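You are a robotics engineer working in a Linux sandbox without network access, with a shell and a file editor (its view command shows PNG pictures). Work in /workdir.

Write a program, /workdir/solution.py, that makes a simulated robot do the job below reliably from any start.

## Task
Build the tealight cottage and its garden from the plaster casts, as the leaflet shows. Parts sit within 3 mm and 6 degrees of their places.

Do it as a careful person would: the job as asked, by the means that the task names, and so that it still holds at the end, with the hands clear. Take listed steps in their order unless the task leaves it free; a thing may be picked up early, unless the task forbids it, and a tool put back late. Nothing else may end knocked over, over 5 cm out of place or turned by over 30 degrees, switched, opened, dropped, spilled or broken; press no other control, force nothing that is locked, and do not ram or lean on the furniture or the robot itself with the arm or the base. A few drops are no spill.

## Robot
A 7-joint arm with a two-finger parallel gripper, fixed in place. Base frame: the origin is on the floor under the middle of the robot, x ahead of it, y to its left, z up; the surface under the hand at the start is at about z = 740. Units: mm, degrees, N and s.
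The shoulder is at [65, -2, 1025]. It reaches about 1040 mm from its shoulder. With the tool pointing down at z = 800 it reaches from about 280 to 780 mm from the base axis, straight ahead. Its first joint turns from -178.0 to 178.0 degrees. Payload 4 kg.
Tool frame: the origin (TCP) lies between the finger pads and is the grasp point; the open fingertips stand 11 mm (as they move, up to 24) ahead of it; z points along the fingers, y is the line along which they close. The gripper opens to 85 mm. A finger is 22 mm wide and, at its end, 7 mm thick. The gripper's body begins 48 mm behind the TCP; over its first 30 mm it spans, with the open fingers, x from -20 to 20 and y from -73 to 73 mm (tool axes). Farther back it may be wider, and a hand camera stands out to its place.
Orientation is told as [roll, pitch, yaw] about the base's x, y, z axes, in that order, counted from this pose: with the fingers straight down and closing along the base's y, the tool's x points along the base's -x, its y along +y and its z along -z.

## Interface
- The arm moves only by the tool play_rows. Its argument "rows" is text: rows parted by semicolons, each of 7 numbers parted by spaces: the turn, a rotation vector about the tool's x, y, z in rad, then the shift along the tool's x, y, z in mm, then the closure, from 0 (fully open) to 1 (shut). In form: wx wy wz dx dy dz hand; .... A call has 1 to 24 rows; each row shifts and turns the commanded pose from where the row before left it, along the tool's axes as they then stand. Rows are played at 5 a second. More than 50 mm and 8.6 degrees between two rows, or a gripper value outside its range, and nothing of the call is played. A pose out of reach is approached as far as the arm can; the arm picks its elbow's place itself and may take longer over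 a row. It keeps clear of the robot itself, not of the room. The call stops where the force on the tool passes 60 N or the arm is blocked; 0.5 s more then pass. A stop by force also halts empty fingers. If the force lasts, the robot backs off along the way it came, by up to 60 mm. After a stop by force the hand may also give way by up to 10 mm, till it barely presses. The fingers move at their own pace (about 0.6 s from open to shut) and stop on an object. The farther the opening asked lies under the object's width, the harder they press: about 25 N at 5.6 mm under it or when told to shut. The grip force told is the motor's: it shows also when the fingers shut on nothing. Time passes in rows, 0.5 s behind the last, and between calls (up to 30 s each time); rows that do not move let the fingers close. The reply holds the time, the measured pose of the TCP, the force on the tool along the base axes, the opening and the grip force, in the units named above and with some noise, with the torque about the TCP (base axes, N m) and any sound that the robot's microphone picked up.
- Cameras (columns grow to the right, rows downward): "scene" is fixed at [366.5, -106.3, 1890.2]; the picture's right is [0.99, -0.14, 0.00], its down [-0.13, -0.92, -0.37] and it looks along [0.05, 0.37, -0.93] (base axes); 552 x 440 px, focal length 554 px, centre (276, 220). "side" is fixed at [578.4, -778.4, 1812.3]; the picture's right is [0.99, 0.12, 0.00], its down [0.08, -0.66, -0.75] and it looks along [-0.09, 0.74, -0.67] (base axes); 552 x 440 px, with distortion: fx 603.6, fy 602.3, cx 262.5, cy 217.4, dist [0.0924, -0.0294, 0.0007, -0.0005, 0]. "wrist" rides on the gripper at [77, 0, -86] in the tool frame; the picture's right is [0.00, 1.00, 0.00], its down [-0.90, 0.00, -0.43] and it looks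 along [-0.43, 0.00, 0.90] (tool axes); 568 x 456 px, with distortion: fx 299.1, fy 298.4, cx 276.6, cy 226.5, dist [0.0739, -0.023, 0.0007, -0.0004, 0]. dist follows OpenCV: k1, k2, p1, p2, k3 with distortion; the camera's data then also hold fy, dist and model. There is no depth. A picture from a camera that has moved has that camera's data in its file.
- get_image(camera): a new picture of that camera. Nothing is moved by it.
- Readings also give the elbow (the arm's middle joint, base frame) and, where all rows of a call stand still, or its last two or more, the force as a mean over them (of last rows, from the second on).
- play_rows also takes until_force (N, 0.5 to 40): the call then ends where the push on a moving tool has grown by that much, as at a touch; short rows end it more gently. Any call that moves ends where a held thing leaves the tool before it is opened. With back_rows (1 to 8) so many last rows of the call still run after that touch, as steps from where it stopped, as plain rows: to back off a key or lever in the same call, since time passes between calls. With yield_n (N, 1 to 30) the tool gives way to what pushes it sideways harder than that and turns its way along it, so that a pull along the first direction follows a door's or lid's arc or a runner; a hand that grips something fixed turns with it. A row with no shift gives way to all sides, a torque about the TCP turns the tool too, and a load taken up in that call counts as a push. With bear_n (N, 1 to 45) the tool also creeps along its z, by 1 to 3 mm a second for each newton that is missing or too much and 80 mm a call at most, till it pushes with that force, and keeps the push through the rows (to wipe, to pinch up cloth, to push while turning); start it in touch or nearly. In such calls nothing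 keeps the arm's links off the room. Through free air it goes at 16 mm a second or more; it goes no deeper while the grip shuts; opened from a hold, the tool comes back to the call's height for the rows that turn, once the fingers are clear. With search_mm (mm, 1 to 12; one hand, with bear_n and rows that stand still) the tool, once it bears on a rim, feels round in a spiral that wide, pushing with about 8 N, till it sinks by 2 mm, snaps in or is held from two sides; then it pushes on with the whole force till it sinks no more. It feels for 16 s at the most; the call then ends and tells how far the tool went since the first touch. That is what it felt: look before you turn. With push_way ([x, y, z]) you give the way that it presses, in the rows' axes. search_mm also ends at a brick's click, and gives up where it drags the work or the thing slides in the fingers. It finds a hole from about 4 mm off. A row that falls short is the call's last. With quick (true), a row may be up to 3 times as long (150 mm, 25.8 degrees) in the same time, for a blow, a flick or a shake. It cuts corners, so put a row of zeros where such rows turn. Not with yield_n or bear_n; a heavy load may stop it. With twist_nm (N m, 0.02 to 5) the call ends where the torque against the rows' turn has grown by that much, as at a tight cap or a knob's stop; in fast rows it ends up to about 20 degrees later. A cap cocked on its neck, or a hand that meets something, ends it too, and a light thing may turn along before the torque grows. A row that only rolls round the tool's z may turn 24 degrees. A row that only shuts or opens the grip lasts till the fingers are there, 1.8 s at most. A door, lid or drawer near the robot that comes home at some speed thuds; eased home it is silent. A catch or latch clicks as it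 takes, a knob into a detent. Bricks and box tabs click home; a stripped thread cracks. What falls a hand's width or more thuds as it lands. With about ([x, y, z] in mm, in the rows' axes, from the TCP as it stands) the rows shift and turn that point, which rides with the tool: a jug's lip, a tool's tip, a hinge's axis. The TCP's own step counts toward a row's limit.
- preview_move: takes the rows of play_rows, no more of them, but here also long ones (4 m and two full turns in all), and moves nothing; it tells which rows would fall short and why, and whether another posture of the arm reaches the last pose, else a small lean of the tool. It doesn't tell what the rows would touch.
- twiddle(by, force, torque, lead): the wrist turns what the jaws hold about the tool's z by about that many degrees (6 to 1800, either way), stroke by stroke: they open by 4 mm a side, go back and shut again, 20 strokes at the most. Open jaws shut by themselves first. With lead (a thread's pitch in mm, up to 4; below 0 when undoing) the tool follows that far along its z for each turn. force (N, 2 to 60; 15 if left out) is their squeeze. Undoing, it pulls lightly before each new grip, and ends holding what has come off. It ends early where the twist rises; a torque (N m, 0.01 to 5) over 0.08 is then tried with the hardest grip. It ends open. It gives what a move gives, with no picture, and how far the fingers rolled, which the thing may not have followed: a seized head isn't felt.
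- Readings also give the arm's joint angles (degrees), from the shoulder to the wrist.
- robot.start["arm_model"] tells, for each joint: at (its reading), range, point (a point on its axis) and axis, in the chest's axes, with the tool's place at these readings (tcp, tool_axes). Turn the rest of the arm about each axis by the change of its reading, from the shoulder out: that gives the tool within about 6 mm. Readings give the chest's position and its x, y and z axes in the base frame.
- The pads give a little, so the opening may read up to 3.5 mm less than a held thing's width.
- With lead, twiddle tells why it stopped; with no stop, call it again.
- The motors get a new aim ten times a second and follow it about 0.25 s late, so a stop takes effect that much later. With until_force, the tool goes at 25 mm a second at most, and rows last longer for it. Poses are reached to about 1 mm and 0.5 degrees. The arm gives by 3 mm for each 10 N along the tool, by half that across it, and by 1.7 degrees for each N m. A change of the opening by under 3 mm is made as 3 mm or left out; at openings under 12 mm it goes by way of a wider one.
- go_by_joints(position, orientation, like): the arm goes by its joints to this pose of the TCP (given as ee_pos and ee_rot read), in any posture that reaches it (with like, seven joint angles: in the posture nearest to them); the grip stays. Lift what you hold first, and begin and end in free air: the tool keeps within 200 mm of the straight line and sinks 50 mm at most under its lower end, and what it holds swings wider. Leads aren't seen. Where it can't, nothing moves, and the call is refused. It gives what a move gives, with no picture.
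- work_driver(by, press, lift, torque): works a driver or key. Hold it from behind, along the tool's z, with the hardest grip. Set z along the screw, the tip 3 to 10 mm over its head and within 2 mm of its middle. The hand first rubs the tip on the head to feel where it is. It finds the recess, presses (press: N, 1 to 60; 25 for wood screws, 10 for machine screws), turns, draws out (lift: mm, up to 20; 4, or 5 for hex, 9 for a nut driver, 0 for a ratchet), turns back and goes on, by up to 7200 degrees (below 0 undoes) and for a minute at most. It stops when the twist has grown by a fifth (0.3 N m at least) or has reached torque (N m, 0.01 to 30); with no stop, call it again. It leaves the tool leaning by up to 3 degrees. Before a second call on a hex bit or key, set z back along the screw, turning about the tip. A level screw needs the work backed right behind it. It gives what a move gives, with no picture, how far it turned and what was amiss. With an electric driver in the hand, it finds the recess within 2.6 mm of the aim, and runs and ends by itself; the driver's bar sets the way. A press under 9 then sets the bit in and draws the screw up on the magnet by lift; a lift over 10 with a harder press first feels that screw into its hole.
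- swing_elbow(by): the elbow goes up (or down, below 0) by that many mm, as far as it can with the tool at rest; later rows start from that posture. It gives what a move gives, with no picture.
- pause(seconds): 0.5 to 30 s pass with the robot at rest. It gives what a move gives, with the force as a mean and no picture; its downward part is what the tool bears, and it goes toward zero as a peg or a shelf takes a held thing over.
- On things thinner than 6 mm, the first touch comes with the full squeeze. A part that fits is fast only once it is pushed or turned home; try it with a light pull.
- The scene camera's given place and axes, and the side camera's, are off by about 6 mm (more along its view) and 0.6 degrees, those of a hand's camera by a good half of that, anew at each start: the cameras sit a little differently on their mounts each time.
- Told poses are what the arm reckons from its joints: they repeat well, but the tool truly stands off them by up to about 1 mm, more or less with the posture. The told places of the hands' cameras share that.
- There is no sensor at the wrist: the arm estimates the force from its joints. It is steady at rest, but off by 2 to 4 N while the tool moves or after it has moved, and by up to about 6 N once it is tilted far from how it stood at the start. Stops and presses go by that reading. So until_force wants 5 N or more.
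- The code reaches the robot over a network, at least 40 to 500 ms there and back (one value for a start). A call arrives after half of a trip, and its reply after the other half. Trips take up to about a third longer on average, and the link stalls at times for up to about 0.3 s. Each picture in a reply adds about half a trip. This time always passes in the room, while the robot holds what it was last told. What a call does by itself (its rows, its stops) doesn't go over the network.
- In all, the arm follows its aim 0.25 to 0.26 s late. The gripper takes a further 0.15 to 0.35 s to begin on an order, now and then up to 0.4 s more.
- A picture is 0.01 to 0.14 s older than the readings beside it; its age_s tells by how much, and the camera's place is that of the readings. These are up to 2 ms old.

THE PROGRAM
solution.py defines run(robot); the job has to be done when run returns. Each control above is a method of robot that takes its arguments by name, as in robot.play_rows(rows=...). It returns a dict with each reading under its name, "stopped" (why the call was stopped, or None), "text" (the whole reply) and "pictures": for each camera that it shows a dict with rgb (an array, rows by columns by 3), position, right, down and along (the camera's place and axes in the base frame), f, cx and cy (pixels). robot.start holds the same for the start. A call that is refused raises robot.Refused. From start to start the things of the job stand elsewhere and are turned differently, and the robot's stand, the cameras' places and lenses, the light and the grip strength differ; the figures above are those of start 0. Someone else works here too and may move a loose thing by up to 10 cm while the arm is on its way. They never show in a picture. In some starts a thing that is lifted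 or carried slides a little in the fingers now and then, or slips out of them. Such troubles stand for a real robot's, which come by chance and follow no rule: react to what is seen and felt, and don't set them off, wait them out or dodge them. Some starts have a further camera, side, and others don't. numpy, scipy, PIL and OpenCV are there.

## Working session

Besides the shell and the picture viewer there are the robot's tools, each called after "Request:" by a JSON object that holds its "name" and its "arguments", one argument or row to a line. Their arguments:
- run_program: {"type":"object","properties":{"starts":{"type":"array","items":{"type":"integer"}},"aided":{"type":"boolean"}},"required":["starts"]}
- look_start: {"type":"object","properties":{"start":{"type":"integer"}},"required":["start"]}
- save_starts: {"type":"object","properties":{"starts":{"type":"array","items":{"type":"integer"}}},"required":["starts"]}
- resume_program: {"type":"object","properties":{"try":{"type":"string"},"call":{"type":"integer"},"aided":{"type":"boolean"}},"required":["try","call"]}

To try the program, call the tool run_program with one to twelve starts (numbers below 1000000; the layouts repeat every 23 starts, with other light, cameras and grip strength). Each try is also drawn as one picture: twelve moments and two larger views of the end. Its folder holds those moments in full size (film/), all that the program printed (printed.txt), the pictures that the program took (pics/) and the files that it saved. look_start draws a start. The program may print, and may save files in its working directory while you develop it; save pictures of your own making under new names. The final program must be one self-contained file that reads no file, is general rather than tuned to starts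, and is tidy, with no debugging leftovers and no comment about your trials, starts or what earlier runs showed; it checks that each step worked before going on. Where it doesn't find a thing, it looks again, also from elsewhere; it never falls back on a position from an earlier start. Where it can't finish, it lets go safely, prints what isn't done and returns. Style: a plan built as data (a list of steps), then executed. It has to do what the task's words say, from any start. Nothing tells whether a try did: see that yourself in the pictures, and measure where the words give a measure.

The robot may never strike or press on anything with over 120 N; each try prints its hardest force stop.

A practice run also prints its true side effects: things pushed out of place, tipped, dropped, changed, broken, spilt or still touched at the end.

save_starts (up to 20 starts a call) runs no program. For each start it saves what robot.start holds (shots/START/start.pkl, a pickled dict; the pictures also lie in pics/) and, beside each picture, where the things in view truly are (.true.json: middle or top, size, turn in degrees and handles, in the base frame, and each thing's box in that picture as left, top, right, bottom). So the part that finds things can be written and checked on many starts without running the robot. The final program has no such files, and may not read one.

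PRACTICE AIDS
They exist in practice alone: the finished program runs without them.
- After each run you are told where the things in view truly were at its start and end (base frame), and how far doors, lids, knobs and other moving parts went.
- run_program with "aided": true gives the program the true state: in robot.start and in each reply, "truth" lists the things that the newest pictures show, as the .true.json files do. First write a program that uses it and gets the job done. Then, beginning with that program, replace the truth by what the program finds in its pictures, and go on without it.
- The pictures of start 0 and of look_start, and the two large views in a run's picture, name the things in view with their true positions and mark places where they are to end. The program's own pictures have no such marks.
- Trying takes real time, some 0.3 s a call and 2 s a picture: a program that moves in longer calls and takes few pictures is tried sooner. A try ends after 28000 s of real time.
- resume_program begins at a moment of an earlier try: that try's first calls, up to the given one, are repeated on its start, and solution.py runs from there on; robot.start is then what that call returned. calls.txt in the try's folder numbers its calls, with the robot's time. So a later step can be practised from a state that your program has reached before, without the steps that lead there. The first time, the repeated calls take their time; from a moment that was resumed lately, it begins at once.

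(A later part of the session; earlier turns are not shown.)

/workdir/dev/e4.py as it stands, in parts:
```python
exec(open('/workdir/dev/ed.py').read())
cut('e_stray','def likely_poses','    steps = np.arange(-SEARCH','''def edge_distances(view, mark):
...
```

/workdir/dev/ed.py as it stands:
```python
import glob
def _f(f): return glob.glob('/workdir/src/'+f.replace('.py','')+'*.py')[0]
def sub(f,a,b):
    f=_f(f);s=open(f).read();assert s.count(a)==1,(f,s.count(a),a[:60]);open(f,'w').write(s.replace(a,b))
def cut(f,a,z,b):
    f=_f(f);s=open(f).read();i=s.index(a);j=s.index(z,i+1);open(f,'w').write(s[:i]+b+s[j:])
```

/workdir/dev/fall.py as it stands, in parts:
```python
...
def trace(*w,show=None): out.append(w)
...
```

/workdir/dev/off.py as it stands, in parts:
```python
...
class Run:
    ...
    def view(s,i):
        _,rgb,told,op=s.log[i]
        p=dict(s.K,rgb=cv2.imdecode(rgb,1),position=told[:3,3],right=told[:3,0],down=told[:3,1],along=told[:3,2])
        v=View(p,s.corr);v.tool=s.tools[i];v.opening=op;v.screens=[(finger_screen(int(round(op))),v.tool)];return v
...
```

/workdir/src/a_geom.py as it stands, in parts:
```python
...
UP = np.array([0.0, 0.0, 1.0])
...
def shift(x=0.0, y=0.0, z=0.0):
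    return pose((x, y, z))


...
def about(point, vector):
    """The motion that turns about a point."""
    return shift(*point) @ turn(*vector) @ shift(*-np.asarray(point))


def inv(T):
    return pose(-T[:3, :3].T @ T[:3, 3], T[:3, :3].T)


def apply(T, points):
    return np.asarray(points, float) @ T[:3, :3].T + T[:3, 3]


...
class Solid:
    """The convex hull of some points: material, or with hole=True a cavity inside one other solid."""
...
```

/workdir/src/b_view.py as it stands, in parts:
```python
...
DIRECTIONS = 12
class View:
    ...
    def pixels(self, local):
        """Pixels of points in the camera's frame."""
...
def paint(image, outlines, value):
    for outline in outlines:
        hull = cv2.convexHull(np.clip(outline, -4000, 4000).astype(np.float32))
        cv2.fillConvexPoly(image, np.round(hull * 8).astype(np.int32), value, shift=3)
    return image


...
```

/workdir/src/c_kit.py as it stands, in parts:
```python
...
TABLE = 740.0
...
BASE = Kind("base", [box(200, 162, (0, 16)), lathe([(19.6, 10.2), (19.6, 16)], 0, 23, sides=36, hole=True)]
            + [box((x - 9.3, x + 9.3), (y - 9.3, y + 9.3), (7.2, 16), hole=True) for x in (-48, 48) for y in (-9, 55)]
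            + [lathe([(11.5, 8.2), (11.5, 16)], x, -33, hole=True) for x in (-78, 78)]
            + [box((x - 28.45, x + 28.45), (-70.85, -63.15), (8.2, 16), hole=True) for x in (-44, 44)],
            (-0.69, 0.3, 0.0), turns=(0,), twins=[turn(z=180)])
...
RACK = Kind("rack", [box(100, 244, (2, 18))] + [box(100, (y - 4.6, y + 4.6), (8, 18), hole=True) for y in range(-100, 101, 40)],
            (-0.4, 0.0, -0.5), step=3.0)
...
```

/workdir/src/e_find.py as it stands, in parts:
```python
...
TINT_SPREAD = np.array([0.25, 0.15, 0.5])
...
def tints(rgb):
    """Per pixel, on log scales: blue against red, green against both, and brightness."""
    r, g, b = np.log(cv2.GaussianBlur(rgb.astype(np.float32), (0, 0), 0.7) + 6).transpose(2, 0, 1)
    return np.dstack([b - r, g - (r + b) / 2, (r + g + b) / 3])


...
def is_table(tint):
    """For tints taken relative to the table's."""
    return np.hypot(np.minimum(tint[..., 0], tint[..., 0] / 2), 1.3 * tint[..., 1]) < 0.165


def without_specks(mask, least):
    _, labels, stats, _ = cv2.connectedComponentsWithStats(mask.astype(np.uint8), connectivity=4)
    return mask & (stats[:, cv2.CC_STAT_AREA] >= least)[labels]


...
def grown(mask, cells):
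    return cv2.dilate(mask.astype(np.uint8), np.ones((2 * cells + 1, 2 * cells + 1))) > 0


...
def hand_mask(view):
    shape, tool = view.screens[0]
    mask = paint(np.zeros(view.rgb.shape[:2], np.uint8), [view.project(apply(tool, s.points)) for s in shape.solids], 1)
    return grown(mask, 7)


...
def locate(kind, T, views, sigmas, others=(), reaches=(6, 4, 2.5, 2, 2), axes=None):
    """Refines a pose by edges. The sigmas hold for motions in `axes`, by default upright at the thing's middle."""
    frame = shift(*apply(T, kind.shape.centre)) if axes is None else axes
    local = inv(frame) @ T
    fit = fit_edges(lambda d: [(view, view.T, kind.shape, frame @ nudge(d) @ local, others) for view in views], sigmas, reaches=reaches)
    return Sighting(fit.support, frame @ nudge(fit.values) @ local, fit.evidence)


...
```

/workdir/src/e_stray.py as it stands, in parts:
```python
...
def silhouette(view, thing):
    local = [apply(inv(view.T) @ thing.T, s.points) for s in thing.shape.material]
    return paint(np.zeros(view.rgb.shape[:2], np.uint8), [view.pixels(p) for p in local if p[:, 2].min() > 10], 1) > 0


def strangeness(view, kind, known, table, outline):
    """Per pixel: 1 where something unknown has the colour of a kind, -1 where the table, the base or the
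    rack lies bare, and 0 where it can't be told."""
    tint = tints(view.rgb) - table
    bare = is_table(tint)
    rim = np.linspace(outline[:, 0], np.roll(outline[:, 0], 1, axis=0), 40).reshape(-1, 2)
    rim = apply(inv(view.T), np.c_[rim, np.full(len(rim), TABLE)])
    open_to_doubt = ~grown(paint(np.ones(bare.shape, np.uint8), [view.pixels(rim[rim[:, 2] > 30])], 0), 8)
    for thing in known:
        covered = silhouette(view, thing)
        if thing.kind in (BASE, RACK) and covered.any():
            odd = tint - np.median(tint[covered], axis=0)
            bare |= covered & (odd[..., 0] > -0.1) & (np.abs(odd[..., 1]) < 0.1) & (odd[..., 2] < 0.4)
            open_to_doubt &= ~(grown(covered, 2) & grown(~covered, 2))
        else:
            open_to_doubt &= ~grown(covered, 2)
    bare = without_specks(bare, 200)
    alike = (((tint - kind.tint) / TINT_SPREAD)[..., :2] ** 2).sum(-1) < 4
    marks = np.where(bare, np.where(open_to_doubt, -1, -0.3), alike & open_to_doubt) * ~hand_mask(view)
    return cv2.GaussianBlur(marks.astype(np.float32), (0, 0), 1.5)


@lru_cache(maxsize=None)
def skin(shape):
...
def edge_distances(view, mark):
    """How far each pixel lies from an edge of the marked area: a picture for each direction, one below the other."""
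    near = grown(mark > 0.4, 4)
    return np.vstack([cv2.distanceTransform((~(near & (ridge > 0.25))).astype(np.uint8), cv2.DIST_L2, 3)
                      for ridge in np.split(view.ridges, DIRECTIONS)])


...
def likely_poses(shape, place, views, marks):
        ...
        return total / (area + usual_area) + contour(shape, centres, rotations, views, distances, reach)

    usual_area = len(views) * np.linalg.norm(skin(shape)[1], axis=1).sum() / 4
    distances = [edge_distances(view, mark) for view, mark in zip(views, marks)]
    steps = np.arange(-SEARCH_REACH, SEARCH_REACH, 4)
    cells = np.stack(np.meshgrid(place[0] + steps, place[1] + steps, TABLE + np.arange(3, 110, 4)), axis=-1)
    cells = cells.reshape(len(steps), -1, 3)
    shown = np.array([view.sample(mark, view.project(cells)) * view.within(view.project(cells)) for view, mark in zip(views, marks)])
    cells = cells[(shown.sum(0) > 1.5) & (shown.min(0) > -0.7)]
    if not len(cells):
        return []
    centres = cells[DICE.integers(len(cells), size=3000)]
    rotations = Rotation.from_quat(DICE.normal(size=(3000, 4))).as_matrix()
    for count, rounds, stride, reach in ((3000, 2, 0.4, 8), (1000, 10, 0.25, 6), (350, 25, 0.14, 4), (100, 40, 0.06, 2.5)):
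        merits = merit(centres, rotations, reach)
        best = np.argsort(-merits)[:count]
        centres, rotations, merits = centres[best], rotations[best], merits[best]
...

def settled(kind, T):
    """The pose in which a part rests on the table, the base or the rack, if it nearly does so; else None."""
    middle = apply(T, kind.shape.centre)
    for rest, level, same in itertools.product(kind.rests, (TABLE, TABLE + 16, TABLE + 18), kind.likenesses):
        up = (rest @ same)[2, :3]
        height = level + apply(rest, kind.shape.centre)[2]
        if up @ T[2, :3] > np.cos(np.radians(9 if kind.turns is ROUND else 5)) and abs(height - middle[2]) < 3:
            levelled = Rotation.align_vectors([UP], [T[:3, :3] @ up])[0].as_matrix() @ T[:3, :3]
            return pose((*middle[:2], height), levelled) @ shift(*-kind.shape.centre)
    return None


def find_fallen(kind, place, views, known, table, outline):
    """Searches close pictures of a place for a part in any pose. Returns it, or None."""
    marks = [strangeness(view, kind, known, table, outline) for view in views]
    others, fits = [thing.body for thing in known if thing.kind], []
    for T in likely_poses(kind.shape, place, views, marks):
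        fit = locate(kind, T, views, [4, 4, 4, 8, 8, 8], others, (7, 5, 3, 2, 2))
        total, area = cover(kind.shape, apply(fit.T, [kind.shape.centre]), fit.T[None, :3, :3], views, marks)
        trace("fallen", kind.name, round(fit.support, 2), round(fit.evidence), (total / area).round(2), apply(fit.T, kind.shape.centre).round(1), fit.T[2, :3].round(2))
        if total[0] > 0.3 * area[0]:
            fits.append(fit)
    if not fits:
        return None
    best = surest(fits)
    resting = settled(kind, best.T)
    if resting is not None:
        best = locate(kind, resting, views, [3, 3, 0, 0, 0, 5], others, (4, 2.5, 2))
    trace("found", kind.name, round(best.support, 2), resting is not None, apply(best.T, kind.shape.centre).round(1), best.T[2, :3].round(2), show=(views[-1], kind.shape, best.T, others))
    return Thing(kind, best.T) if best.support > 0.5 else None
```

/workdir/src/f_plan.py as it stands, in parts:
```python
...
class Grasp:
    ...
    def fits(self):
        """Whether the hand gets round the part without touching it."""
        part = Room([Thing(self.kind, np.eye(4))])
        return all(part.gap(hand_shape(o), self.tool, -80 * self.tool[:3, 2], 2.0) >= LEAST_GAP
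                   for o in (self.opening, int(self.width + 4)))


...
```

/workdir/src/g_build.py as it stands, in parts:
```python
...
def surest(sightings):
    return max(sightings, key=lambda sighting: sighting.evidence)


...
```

View /workdir/view/a.png

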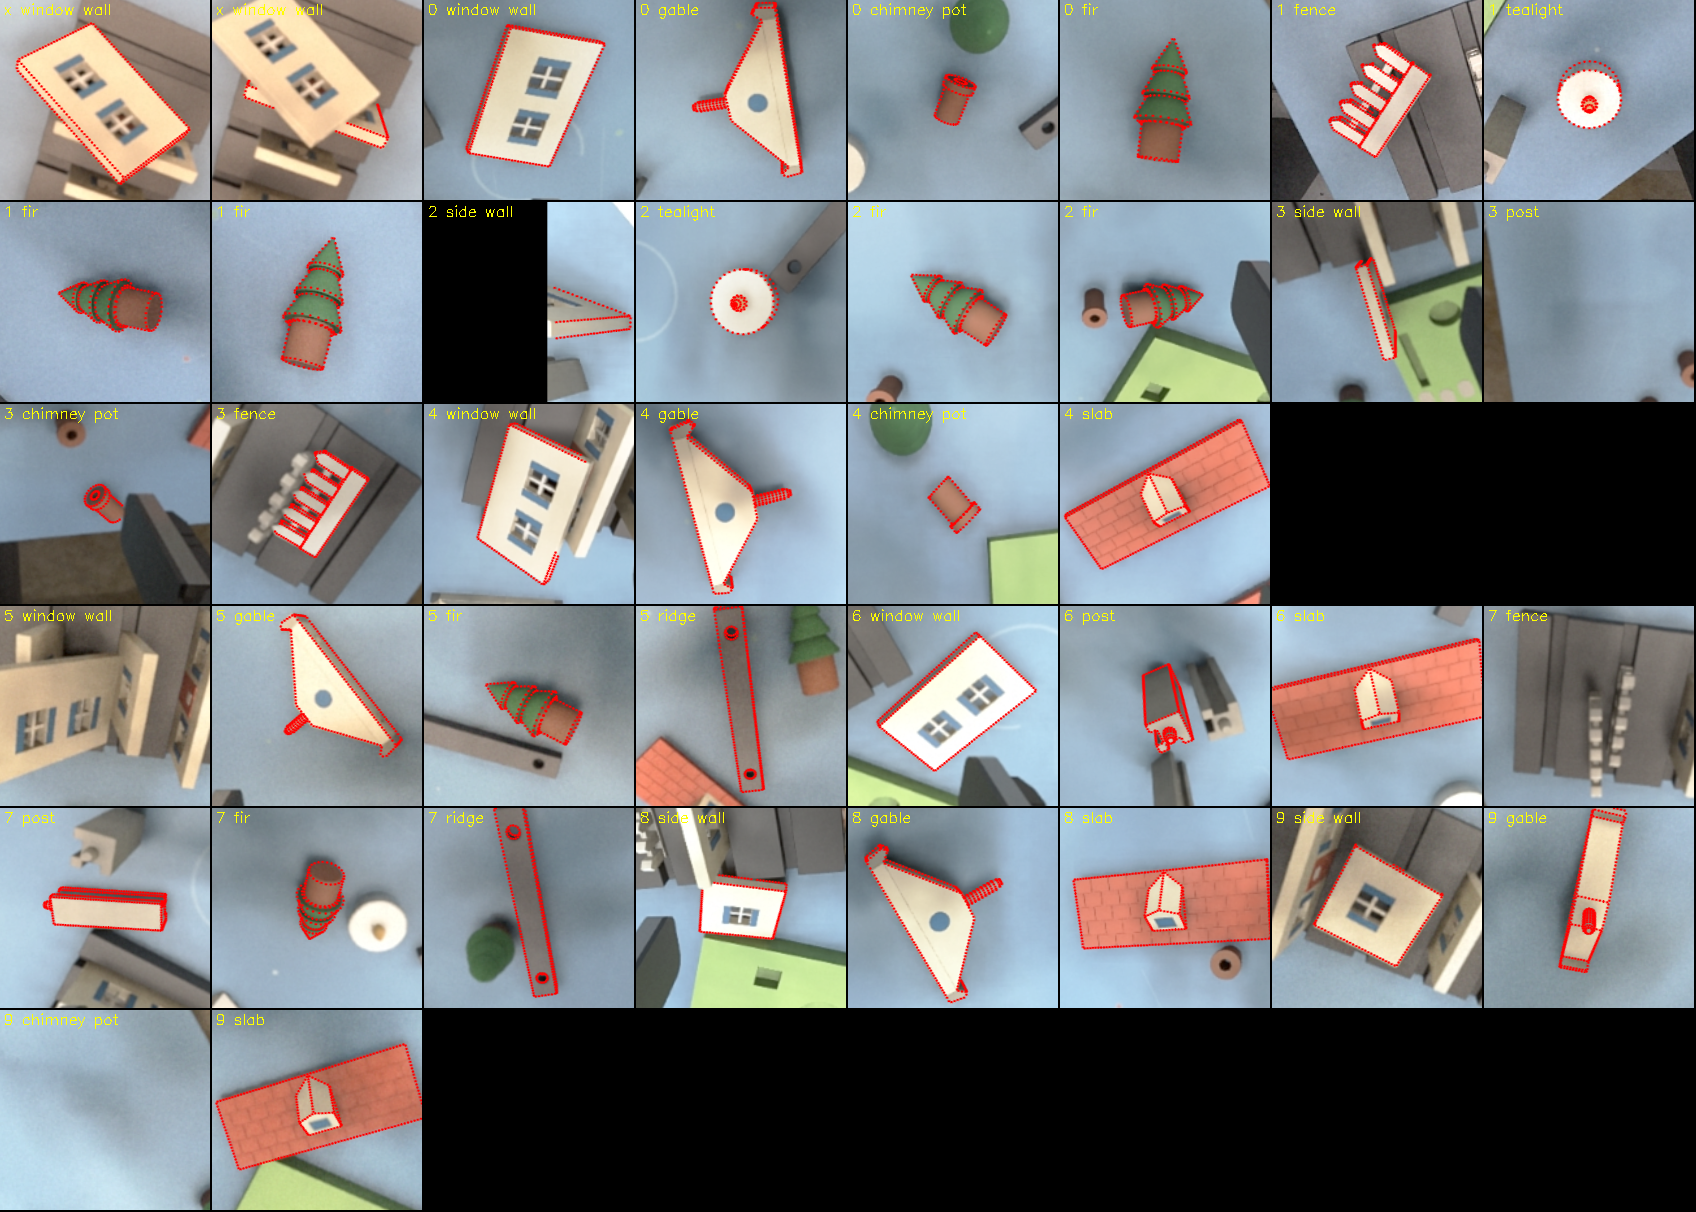

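```bash
cd /workdir && cat > dev/e5.py <<'EOF'
exec(open('/workdir/dev/ed.py').read())
cut('e_stray','def strangeness','@lru_cache','''def strangeness(view, kind, known, table, outline):
    """Per pixel: 1 where something unknown has the colour of a kind, below 0 where the table, the base or the
    rack seems to lie bare, and 0 where it can't be told."""
    tint = tints(view.rgb) - table
    rim = np.linspace(outline[:, 0], np.roll(outline[:, 0], 1, axis=0), 40).reshape(-1, 2)
    rim = apply(inv(view.T), np.c_[rim, np.full(len(rim), TABLE)])
    hidden = grown(paint(np.ones(tint.shape[:2], np.uint8), [view.pixels(rim[rim[:, 2] > 30])], 0), 8)
    marks = 1.0 * ((((tint - kind.tint) / TINT_SPREAD)[..., :2] ** 2).sum(-1) < 4)
    for thing in known:
        covered = silhouette(view, thing)
        if thing.kind in (BASE, RACK) and covered.any():
            odd = tint - np.median(tint[covered], axis=0)
            marks[without_specks(covered & (odd[..., 0] > -0.07) & (np.abs(odd[..., 1]) < 0.1) & (odd[..., 2] < 0.3), 200)] = -0.3
            hidden |= grown(covered, 2) & grown(~covered, 2)
        else:
            hidden |= grown(covered, 2)
    marks[without_specks(is_table(tint), 200)] = -1
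    marks[hidden] = np.minimum(marks[hidden], 0) / 3
    return cv2.GaussianBlur((marks * ~hand_mask(view)).astype(np.float32), (0, 0), 1.5)


''')
sub('e_stray','''    return np.vstack([cv2.distanceTransform((~(near & (ridge > 0.25))).astype(np.uint8), cv2.DIST_L2, 3)
                      for ridge in np.split(view.ridges, DIRECTIONS)])''','''    return np.vstack([cv2.distanceTransform((~(near & (ridge > 0.25))).astype(np.uint8), cv2.DIST_L2, 3)
                      for ridge in np.split(view.ridges, DIRECTIONS)]).clip(0, 100)''')
sub('e_stray','shown.sum(0) > 1.5','shown.sum(0) > 1.2')
cut('e_stray','def settled','def find_fallen','''def settled(shape, T):
    """A pose, brought to rest on the table or the rack where it nearly does so."""
    normals = Solid(shape.corners).planes[:, :3] @ T[:3, :3].T
    down = normals[normals[:, 2].argmin()]
    if down[2] < -np.cos(np.radians(2.5)):
        T = about(apply(T, shape.centre), np.degrees(np.cross(UP, down))) @ T
    gap = min(apply(T, shape.corners)[:, 2].min() - [TABLE, TABLE + RACK.shape.corners[:, 2].max()], key=abs)
    return shift(z=-gap * (abs(gap) < 1.7)) @ T


''')
cut('e_stray','        if total[0] > 0.3','    trace("found"','''        if total[0] > 0.1 * area[0] and fit.support > 0.55:
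            fits.append(fit)
    if not fits:
        return None
    best = locate(kind, settled(kind.shape, surest(fits).T), views, [2, 2, 0, 0, 0, 3], others, (4, 2.5, 2))
''')
sub('e_stray',', resting is not None','')
sub('e_stray',' if best.support > 0.5 else None','')
EOF
python3 dev/e5.py; cat > dev/fall.sh <<'EOF'
export OMP_NUM_THREADS=1 OPENBLAS_NUM_THREADS=1; cd /workdir; python3 dev/fall.py a x 0 1 2 3 4 > /tmp/a.txt 2>&1 & python3 dev/fall.py b 5 6 7 8 9 > /tmp/b.txt 2>&1; wait; cat /tmp/a.txt /tmp/b.txt | sed 's/array//g; s/  */ /g; s/[][()]//g' | cut -c1-${1:-110}; python3 -c "
import cv2,numpy as np;cv2.imwrite('/workdir/view/a.png',np.vstack([cv2.imread('/workdir/view/%s.png'%n) for n in 'ab']))"
EOF
bash dev/fall.sh 90
```

```text
x window wall 4s 0.66, 270.7, 516.7, 789.7, -0.4 , -0.68, 0.62 0.65, 78, 0.92, 0.58, 52, 0
x window wall 4s 0.89, 275.7, 491.4, 775.1, -0.01, -0.2 , 0.98 0.89, 72, 0.42, 0.88, 71, 0
0 window wall 5s 0.97, 419.1, 476.6, 743.4, -0., -1., -0. 0.97, 242, 0.87, 0.97, 241, 0.86
0 gable 5s 0.84,  1.8, 551.3, 749. , -1., -0., 0. 0.81, 226, 0.97, 0.81, 226, 0.97, 0.81, 
0 chimney pot 5s 0.84, 566.1, 170.1, 748.3, -0.99, -0.13, 0.08 0.85, 52, 0.88, 0.84, 50, 0
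0 fir 6s 0.71, 543.2, -54.3, 752.6, -0.95, -0.19, -0.25 0.8, 81, 0.42, 0.8, 80, 0.43, 0.79
1 fence 6s 0.86, 156.4, 394.9, 761.5, -0., 1., -0. 0.86, 278, 0.88, 0.86, 278, 0.88, 0.86,
1 tealight 5s 0.91, 296.4, 269.4, 757. ,  0., -0., 1. 0.91, 112, 0.78, 0.91, 111, 0.79, 0.
1 fir 6s 0.81, 704.6, 21.4, 752.6, -0.41, 0.88, -0.24 0.83, 98, 0.46, 0.83, 96, 0.46, 0.83
1 fir 7s 0.8, 626.6, 327.8, 752.5,  0.13, 0.96, -0.27 0.81, 88, 0.43, 0.81, 88, 0.43, 0.79
2 side wall 5s 0.92, 404.6, 282.6, 766.4, 1., 0., 0. 0.93, 106, 0.45, 0.92, 103, 0.45, 0.9
2 tealight 5s 0.85,  662.1, -445.3, 757. , 0., 0., 1. 0.78, 79, 0.86, 0.79, 78, 0.86, 0.78
2 fir 7s 0.69,  666.8, -119.3, 752.6, -0.62, 0.74, -0.25 0.82, 93, 0.49, 0.82, 93, 0.49, 0
2 fir 6s 0.77,  558.5, -191.6, 752.6, -0.67, 0.69, -0.26 0.74, 62, 0.44, 0.72, 61, 0.43, 0
3 side wall 5s 0.86, 341.1, 497.5, 776. , -0.89, -0. , -0.45 0.93, 189, 0.79, 0.91, 165, 0
3 post 6s  0.24, -48, 0.18, 0.25, -50, 0.2, 0.22, -56, 0.25, 0.27, -58, 0.18
3 chimney pot 6s 0.81, 414.1, 170.6, 748.6, -0.24, -0.97, 0.06 0.8, 57, 0.65, 0.79, 56, 0.
3 fence 7s 0.77, 204.4, 465. , 762.5, -0. , 1. , 0.06 0.77, 188, 0.72, 0.78, 187, 0.72, 0.
4 window wall 5s 0.92, 342.3, 517.1, 774. , -0. , -0.79, -0.61 0.93, 189, 0.65, 0.92, 187,
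4 gable 6s 0.84, 115.9, 630. , 749. , -1., -0., 0. 0.86, 239, 0.97, 0.86, 238, 0.97, 0.86,
4 chimney pot 6s 0.89, 619. , 270. , 748.6,  0.07, -1. , 0.06 0.88, 76, 0.89, 0.64, 29, 0.
4 slab 5s 0.92, 589.9, 139.6, 753.5, 0., 0., 1. 0.93, 346, 0.85, 0.93, 346, 0.85, 0.92, 34
5 window wall 5s 0.86, 333.9, 518.2, 792.6,  0.77, 0.64, -0.  0.9, 195, 0.34, 0.9, 195, 0.
5 gable 5s 0.84, 165.6, 705.3, 749. , -1., -0., 0. 0.84, 245, 0.98, 0.84, 245, 0.98, 0.84,
5 fir 6s 0.78, 731.5, 136. , 752.6,  0.8 , -0.54, -0.25 0.79, 82, 0.46, 0.79, 81, 0.47, 0.
5 ridge 5s 0.89, 678.3, 162.8, 745.7, -0., 0., 1. 0.92, 343, 0.91, 0.92, 342, 0.91, 0.92, 
6 window wall 5s 0.91, 474.6, 483.1, 743.4,  0., -1., -0. 0.97, 202, 0.82, 0.97, 202, 0.82
6 post 5s 0.83, 184.4, 562.4, 776. , -0., -0., 1. 0.84, 164, 0.68, 0.84, 164, 0.68, 0.84, 
6 slab 5s 0.92, 604.2, 111. , 753.5, 0., 0., 1. 0.93, 339, 0.86, 0.93, 339, 0.86, 0.93, 33
7 fence 6s 0.8, 188.4, 411.6, 774. , -0., -0., 1. 0.8, 161, 0.46, 0.8, 161, 0.46, 0.8, 160
7 post 6s 0.86, 357.5, 551.6, 748.9, -1., 0., 0. 0.86, 152, 0.94, 0.85, 128, 0.92, 0.69, 8
7 fir 6s 0.71, 717.8, 191.3, 752.6,  0.31, 0.92, -0.24 0.71, 64, 0.44, 0.71, 64, 0.45, 0.7
7 ridge 5s 0.94, 573.8, 220.1, 745.7,  0., 0., -1. 0.94, 320, 0.83, 0.91, 303, 0.83, 0.9, 
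8 side wall 5s 0.96, 368.1, 362.9, 753.7, -0.1 , 0.95, -0.28 0.95, 186, 0.82, 0.95, 185, 0
8 gable 5s 0.91, 250.6, 606.4, 749. ,  1., -0., 0. 0.85, 240, 0.97, 0.85, 240, 0.97, 0.84,
8 slab 6s 0.93, 745. , -89.2, 753.5, 0., 0., 1. 0.95, 451, 0.86, 0.94, 449, 0.86, 0.81, 33
9 side wall 5s 0.94, 395. , 543.4, 761.4, 0., 1., 0. 0.95, 185, 0.85, 0.95, 185, 0.85, 0.9
9 gable 6s 0.87, 140.3, 635.2, 769.5, -0., 0., 1. 0.89, 295, 0.98, 0.89, 294, 0.98, 0.89, 
9 chimney pot 0s  
9 slab 6s 0.91, 641.5, 287.6, 758.3,  0. , -0.31, 0.95 0.92, 362, 0.84, 0.91, 361, 0.84, 0
```

```bash
cd /workdir && wc -l src/*.py && cat src/0_head.py src/a_geom.py src/c_kit.py
```

```text
    13 src/0_head.py
   198 src/a_geom.py
   196 src/b_view.py
   132 src/c_kit.py
   277 src/d_hand.py
   312 src/e_find.py
   145 src/e_stray.py
   186 src/f_plan.py
   570 src/g_build.py
  2029 total
import contextlib
import itertools
from collections import Counter, namedtuple
from functools import cached_property, lru_cache

import cv2
import numpy as np
from scipy.spatial import ConvexHull, cKDTree
from scipy.spatial.transform import Rotation


def trace(*words, show=None):
    pass
# ---------------------------------------------------------------- geometry

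UP = np.array([0.0, 0.0, 1.0])
STILL = np.zeros(3)
TOOL_DOWN = np.diag([-1.0, 1.0, -1.0])


def unit(v):
    v = np.asarray(v, float)
    return v / np.maximum(np.linalg.norm(v, axis=-1, keepdims=True), 1e-12)


def wrap(angle, period=360.0):
    return (angle + period / 2) % period - period / 2


def pose(position=(0, 0, 0), rotation=None):
    T = np.eye(4)
    T[:3, 3] = position
    if rotation is not None:
        T[:3, :3] = rotation
    return T


def spin(vector):
    """The rotation matrix of a rotation vector in degrees."""
    return cv2.Rodrigues(np.radians(np.asarray(vector, float)))[0]


def shift(x=0.0, y=0.0, z=0.0):
    return pose((x, y, z))


def turn(x=0.0, y=0.0, z=0.0):
    return pose(rotation=spin((x, y, z)))


def flat(x, y, z, yaw):
    return pose((x, y, z), spin((0, 0, yaw)))


def about(point, vector):
    """The motion that turns about a point."""
    return shift(*point) @ turn(*vector) @ shift(*-np.asarray(point))


def inv(T):
    return pose(-T[:3, :3].T @ T[:3, 3], T[:3, :3].T)


def apply(T, points):
    return np.asarray(points, float) @ T[:3, :3].T + T[:3, 3]


def nudge(d):
    """The small motion of six numbers: a shift in mm, then a rotation vector in degrees."""
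    return pose(d[:3], spin(d[3:6]))


def offset(A, B):
    """The six numbers d with B = A @ nudge(d)."""
    D = inv(A) @ B
    return np.r_[D[:3, 3], Rotation.from_matrix(D[:3, :3]).as_rotvec(degrees=True)]


def heading(v):
    return float(np.degrees(np.arctan2(v[1], v[0])))


def lean(T):
    """Degrees between a frame's z and the vertical."""
    return float(np.degrees(np.arccos(np.clip(T[2, 2], -1, 1))))


class Solid:
    """The convex hull of some points: material, or with hole=True a cavity inside one other solid."""

    def __init__(self, points, hole=False):
        self.points, self.hole = np.asarray(points, float), hole
        self.hull = ConvexHull(self.points)
        equations = self.hull.equations
        self.planes = equations[np.unique(np.round(equations, 3) + 0.0, axis=0, return_index=True)[1]]

    def moved(self, T):
        return Solid(apply(T, self.points), self.hole)

    def edges(self):
        """Yields each edge's ends and the normals of the two faces that meet there."""
        hull = self.hull
        for i, corners in enumerate(hull.simplices):
            for k, j in enumerate(hull.neighbors[i]):
                n1, n2 = hull.equations[i, :3], hull.equations[j, :3]
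                if j > i and n1 @ n2 < 0.9999:
                    a, b = sorted(np.delete(corners, k))
                    yield self.points[a], self.points[b], n1, n2

    @cached_property
    def ways(self):
        """The directions of its long edges."""
        ways = [unit(b - a) for a, b, _, _ in self.edges() if np.linalg.norm(b - a) > 12]
        kept = [UP]
        for way in ways:
            if np.abs(np.array(kept) @ way).max() < 0.97:
                kept.append(way)
        return np.array(kept)

    def depth(self, points):
        """How far points lie inside; below zero outside."""
        return -(points @ self.planes[:, :3].T + self.planes[:, 3]).max(axis=-1)

    def chord(self, eye, points):
        """The share of each line from the eye to a point that runs through the solid."""
        start = self.planes[:, :3] @ eye + self.planes[:, 3]
        rate = (points - eye) @ self.planes[:, :3].T
        rate[np.abs(rate) < 1e-9] = 1e-9
        t = -start / rate
        enter = np.where(rate < 0, t, 0).max(axis=1).clip(0, 1)
        leave = np.where(rate > 0, t, 1).min(axis=1).clip(0, 1)
        return np.maximum(leave - enter, 0)


def span(v):
    return (-v / 2, v / 2) if np.isscalar(v) else v


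def box(x, y, z, **kind):
    """Each argument is a range, or a width about zero."""
    return Solid([(a, b, c) for a in span(x) for b in span(y) for c in span(z)], **kind)


def lathe(profile, x=0.0, y=0.0, sides=24, **kind):
    """A convex body of revolution from (radius, height) pairs."""
    angles = np.arange(sides) * 2 * np.pi / sides
    grow = 2 / (1 + np.cos(np.pi / sides))
    return Solid([(x + grow * r * np.cos(a), y + grow * r * np.sin(a), z) for r, z in profile for a in angles], **kind)


def prism(outline, x, **kind):
    """A convex outline in y and z, drawn out along x."""
    return Solid([(a, b, c) for a in span(x) for b, c in outline], **kind)


class Shape:
    """A body made of solids, with points along all of its creases and outlines.

    Of a `matt` body, little but the outer outline shows in a picture.
    """

    def __init__(self, solids, step=2.0, matt=False):
        self.solids, self.matt = solids, matt
        self.material = [s for s in solids if not s.hole]
        self.corners = np.vstack([s.points for s in self.material])
        self.centre = (self.corners.min(0) + self.corners.max(0)) / 2
        self.radius = np.linalg.norm(self.corners - self.centre, axis=1).max()
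        self.step = step

    def inside(self, points):
        return sum((s.depth(points) > 0) * (-1 if s.hole else 1) for s in self.solids) > 0

    @cached_property
    def marks(self):
        """Edge points, their tangents, the normals beside them, and whether they are creases."""
        rows = []
        for solid in self.solids:
            for a, b, n1, n2 in solid.edges():
                length = np.linalg.norm(b - a)
                count = max(1, int(length / self.step))
                if length > 0.3:
                    rows += [np.r_[a + (b - a) * (i + 0.5) / count, (b - a) / length, n1, n2] for i in range(count)]
        rows = np.array(rows)
        points, tangents, n1, n2 = np.split(rows, 4, axis=1)
        angles = (np.arange(24) + 0.5) * np.pi / 12
        ring = np.cos(angles)[:, None, None] * n1 + np.sin(angles)[:, None, None] * np.cross(tangents, n1)
        filled = self.inside(points + 0.1 * ring).sum(axis=0)
        crease = (n1 * n2).sum(1) < np.cos(np.radians(24))
        keep = (filled > 0) & (filled < 24) & ((filled != 12) | ~crease)
        keep[np.setdiff1d(np.arange(len(rows)), np.unique(np.round(points, 2) + 0.0, axis=0, return_index=True)[1])] = False
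        return points[keep], tangents[keep], n1[keep], n2[keep], crease[keep]

    def hides(self, eye, points):
        """Which points the body hides from the eye (all in its own frame)."""
        reach = np.linalg.norm(points - eye, axis=1)
        along = np.clip((points - eye) @ (self.centre - eye) / reach ** 2, 0, 1)
        near = np.linalg.norm(eye + along[:, None] * (points - eye) - self.centre, axis=1) < self.radius + 1
        hidden = np.zeros(len(points), bool)
        if near.any():
            through = sum(s.chord(eye, points[near]) * (-1 if s.hole else 1) for s in self.solids)
            hidden[near] = through * reach[near] > 0.2
        return hidden

    def seen_from(self, eye):
        """The edge points and tangents that show from an eye in the body's frame."""
        points, tangents, n1, n2, crease = self.marks
        sight = eye - points
        shown = crease | ((n1 * sight).sum(1) * (n2 * sight).sum(1) < 0)
        points, tangents = points[shown], tangents[shown]
        free = ~self.hides(eye, points)
        return points[free], tangents[free]
# ---------------------------------------------------------------- the kit and the plan

TABLE = 740.0
ROUND = tuple(range(0, 360, 15))

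# A way to hold a part: the axis along which the jaws close, the part's width there, the outline of
# the faces that the pads meet (in the other two axes), spots on them to aim at, and a cost.
Grip = namedtuple("Grip", "axis width face spots cost")


def patch(u, v):
    (u0, u1), (v0, v1) = span(u), span(v)
    return [(u0, v0), (u1, v0), (u1, v1), (u0, v1)]


class Kind:
    """A sort of thing.

    `tint` is its colour beside the table's, `turns` are the turns about its z that leave it the same,
    and `twins` are poses with the same outline, which only a close look tells apart.
    """

    def __init__(self, name, solids, tint, turns=(0, 180), twins=(), grips=(), **looks):
        self.name, self.shape, self.tint = name, Shape(solids, **looks), np.array(tint)
        self.turns, self.twins, self.grips = turns, twins, grips

    @cached_property
    def rests(self):
        """The different ways in which it can lie on a level top, the upright one first."""
        if not self.grips:
            return [np.eye(4)]
        corners = self.shape.corners
        volumes = [s.hull.volume for s in self.shape.material]
        weight = np.average([s.points.mean(0) for s in self.shape.material], axis=0, weights=volumes)
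        hull, found = Solid(corners), {}
        for plane in sorted(hull.planes, key=lambda p: p[2]):
            down, height = plane[:3], -(plane[:3] @ weight + plane[3])
            if hull.depth(weight + height * down) > -1e-3 and (down[2] < -0.99 or height < 2.2 * np.ptp(corners, axis=0).min()):
                T = pose(rotation=Rotation.align_vectors([-UP], [down])[0].as_matrix())
                T[:3, 3] = -apply(T, self.shape.centre)
                T[2, 3] = -apply(T, corners)[:, 2].min() + T[2, 3]
                found.setdefault((round(height / 1.5), round(down[2] * 3)), T)
        return list(found.values())


def wall(name, length):
    return Kind(name, [box(length, 6.85, (0, 55.4))], (-0.43, 0.0, 0.2), grips=[
        Grip(1, 6.85, patch(length, (0, 55.4)), [(0, 46), (-14, 46), (14, 46), (-length / 2 + 9, 28), (length / 2 - 9, 28)], 0.0),
        Grip(0, length, patch(6.85, (0, 55.4)), [(0, 42), (0, 28)], 1.5),
        Grip(2, 55.4, patch(length, 6.85), [(0, 0), (-length / 4, 0), (length / 4, 0)], 2.0)])


def both_sides(solid):
    return [solid, solid.moved(turn(z=180))]


BASE = Kind("base", [box(200, 162, (0, 16)), lathe([(19.6, 10.2), (19.6, 16)], 0, 23, sides=36, hole=True)]
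            + [box((x - 9.3, x + 9.3), (y - 9.3, y + 9.3), (7.2, 16), hole=True) for x in (-48, 48) for y in (-9, 55)]
            + [lathe([(11.5, 8.2), (11.5, 16)], x, -33, hole=True) for x in (-78, 78)]
            + [box((x - 28.45, x + 28.45), (-70.85, -63.15), (8.2, 16), hole=True) for x in (-44, 44)],
            (-0.69, 0.3, 0.0), turns=(0,), twins=[turn(z=180)])
SLOTS = [shift(0, y, 8) for y in range(-100, 101, 40)]
RACK = Kind("rack", [box(100, 244, (2, 18))] + [box(100, (y - 4.6, y + 4.6), (8, 18), hole=True) for y in range(-100, 101, 40)],
            (-0.4, 0.0, -0.5), step=3.0)
TEALIGHT = Kind("tealight", [lathe([(19.1, 0), (19.1, 16.5)], sides=36), lathe([(2.4, 16.5), (4.6, 23.4), (0, 34)], sides=12)],
                (-0.31, 0.0, 0.33), turns=ROUND, step=3.0, grips=[Grip(1, 38.2, patch(9, (0, 16.5)), [(0, 12)], 0.0)])
POST = Kind("post", [box(17.8, 17.8, (0, 64.6)), box((5, 8.9), 8.2, (0, 64.6), hole=True), box(8.2, (5, 8.9), (0, 64.6), hole=True),
                     lathe([(2.9, 64.6), (2.9, 69.3), (1.75, 72)], sides=12)],
            (-0.4, 0.0, -0.6), turns=(0,), twins=[turn(z=a) for a in (90, 180, 270)], step=1.5,
            grips=[Grip(axis, 17.8, patch(17.8, (0, 64.6)), [(0, 52), (0, 43), (0, 33)], 0.0) for axis in (0, 1)])
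SIDE_WALL, DOOR_WALL, WINDOW_WALL = wall("side wall", 52.7), wall("door wall", 84.5), wall("window wall", 84.5)
GABLE = Kind("gable", [prism([(-46, 0), (46, 0), (46, 7.5), (8.5, 36.7), (-8.5, 36.7), (-46, 7.5)], 18),
                       lathe([(2.95, 36.7), (2.95, 56), (1.77, 59)], sides=12)]
             + both_sides(prism([(46, 0), (46, 7.5), (50.3, 12.6), (53.1, 10.2), (51.5, 0)], 18)), (-0.44, 0.0, 0.05),
             grips=[Grip(0, 18, [(-46, 0), (46, 0), (46, 7.5), (8.5, 36.7), (-8.5, 36.7), (-46, 7.5)], [(0, 22)], 0.0),
                    Grip(1, 5.9, patch(3, (39, 56)), [(0, 47)], 2.5)])
RIDGE = Kind("ridge", [box(123.6, 15.7, (0, 11.4))] + both_sides(lathe([(3.7, 0), (3.7, 11.4)], 48, sides=16, hole=True)),
             (-0.37, -0.03, -0.4), grips=[Grip(1, 15.7, patch(123.6, (0, 11.4)), [(0, 7)], 0.0),
                                        Grip(2, 11.4, patch(80, 15.7), [(0, 0)], 1.0)])
DORMER = [(-14, 9.5), (-3.3, 22.3), (12.5, 9.5)]
SLAB = Kind("slab", [box(123.5, 46, (4, 9.5)),
                     Solid([(x, y, z) for x in (-11, 11) for y, z in DORMER] + [(0, 0.2, 27), (0, 22.2, 9.5)])]
            + both_sides(box((32.5, 37.5), 35, (0, 4))), (-1.16, -0.24, -0.25), turns=(0,), twins=[turn(z=180)],
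            grips=[Grip(0, 22, DORMER, [(-2, 15)], 0.0), Grip(1, 46, patch(123.5, (4, 9.5)), [(0, 7)], 0.5)])
POT = Kind("chimney pot", [lathe([(7.45, 0), (7.45, 19.3)]), lathe([(9, 19.3), (9, 23.9)]),
                           lathe([(3.55, 0), (3.55, 19.3)], sides=16, hole=True), lathe([(3.55, 19.3), (3.55, 23.9)], sides=16, hole=True)],
           (-0.8, -0.12, -0.7), turns=ROUND, grips=[Grip(1, 18, patch(6, (19.3, 23.9)), [(0, 21.6)], 0.0)])
FENCE = Kind("fence", [box(56, 7, (0, 11))]
             + [Solid([(x + u, y, z) for u, z in [(-3.45, 11), (3.45, 11), (3.45, 28), (0, 32), (-3.45, 28)] for y in (-3, 3)])
                for x in range(-24, 25, 12)], (-0.35, 0.0, 0.2), step=1.5,
             grips=[Grip(1, 6, patch(56, (12, 29)), [(0, 22)], 0.0), Grip(0, 56, patch(6, (12, 28)), [(0, 22)], 0.5)])
FIR = Kind("fir", [lathe([(10.9, 0), (10.9, 17.7)]), lathe([(12.2, 17.7), (15.2, 19.6), (10.3, 30.2)]),
                   lathe([(10.3, 30.2), (12.4, 32.2), (7.2, 42.5)]), lathe([(7.2, 42.5), (9, 44.5), (0, 60)])],
           (-0.32, 0.35, -0.9), turns=ROUND, matt=True, grips=[Grip(1, 30, patch(7, (17.6, 21.6)), [(0, 19.6)], 0.0)])
RACKED = [FENCE, SIDE_WALL, DOOR_WALL, WINDOW_WALL]
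OUTERMOST = [SLAB, POT, FENCE, FIR]
PARTS = [TEALIGHT, POST, GABLE, RIDGE, SLAB, POT, FIR] + RACKED


class Step:
    """One part to set: its place in the base's frame, how far it slides in, the earlier steps whose
    parts carry or guide it, and the direction that it comes from (in its own frame)."""

    def __init__(self, name, kind, place, depth, guides=(), way=UP):
        self.name, self.kind, self.place, self.depth, self.guides, self.way = name, kind, place, depth, guides, way


ROOF = shift(0, -46, 79.5) @ turn(x=38) @ shift(0, 23.9, -4)
BETWEEN_EAVE_AND_RIDGE = spin((-19, 0, 0)) @ UP
PLAN = [
    Step("tealight", TEALIGHT, flat(0, 23, 10.2, 0), 5.8),
    Step("front left post", POST, flat(-48, -9, 7.2, 0), 8.8),
    Step("front right post", POST, flat(48, -9, 7.2, 90), 8.8),
    Step("back right post", POST, flat(48, 55, 7.2, 180), 8.8),
    Step("back left post", POST, flat(-48, 55, 7.2, 270), 8.8),
    Step("window wall", WINDOW_WALL, flat(0, 55, 16, 0), 56, ("back left post", "back right post")),
    Step("left wall", SIDE_WALL, flat(-48, 23, 16, 90), 56, ("front left post", "back left post")),
    Step("right wall", SIDE_WALL, flat(48, 23, 16, 90), 56, ("front right post", "back right post")),
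    Step("door wall", DOOR_WALL, flat(0, -9, 16, 0), 56, ("front left post", "front right post")),
    Step("left gable", GABLE, flat(-48, 23, 72, 0), 7.2, ("front left post", "back left post")),
    Step("right gable", GABLE, flat(48, 23, 72, 0), 7.2, ("front right post", "back right post")),
    Step("ridge", RIDGE, flat(0, 23, 108.7, 0), 22.3, ("left gable", "right gable")),
    Step("back slab", SLAB, flat(0, 23, 0, 180) @ ROOF, 8, ("left gable", "right gable"), BETWEEN_EAVE_AND_RIDGE),
    Step("front slab", SLAB, flat(0, 23, 0, 0) @ ROOF, 8, ("left gable", "right gable"), BETWEEN_EAVE_AND_RIDGE),
    Step("left chimney pot", POT, flat(-48, 23, 120.2, 0), 11, ("left gable",)),
    Step("right chimney pot", POT, flat(48, 23, 120.2, 0), 11, ("right gable",)),
    Step("left fence", FENCE, flat(-44, -67, 8.2, 0), 7.8),
    Step("right fence", FENCE, flat(44, -67, 8.2, 0), 7.8),
    Step("left fir", FIR, flat(-78, -33, 8.2, 0), 7.8),
    Step("right fir", FIR, flat(78, -33, 8.2, 0), 7.8),
]
STEPS = {step.name: step for step in PLAN}
```

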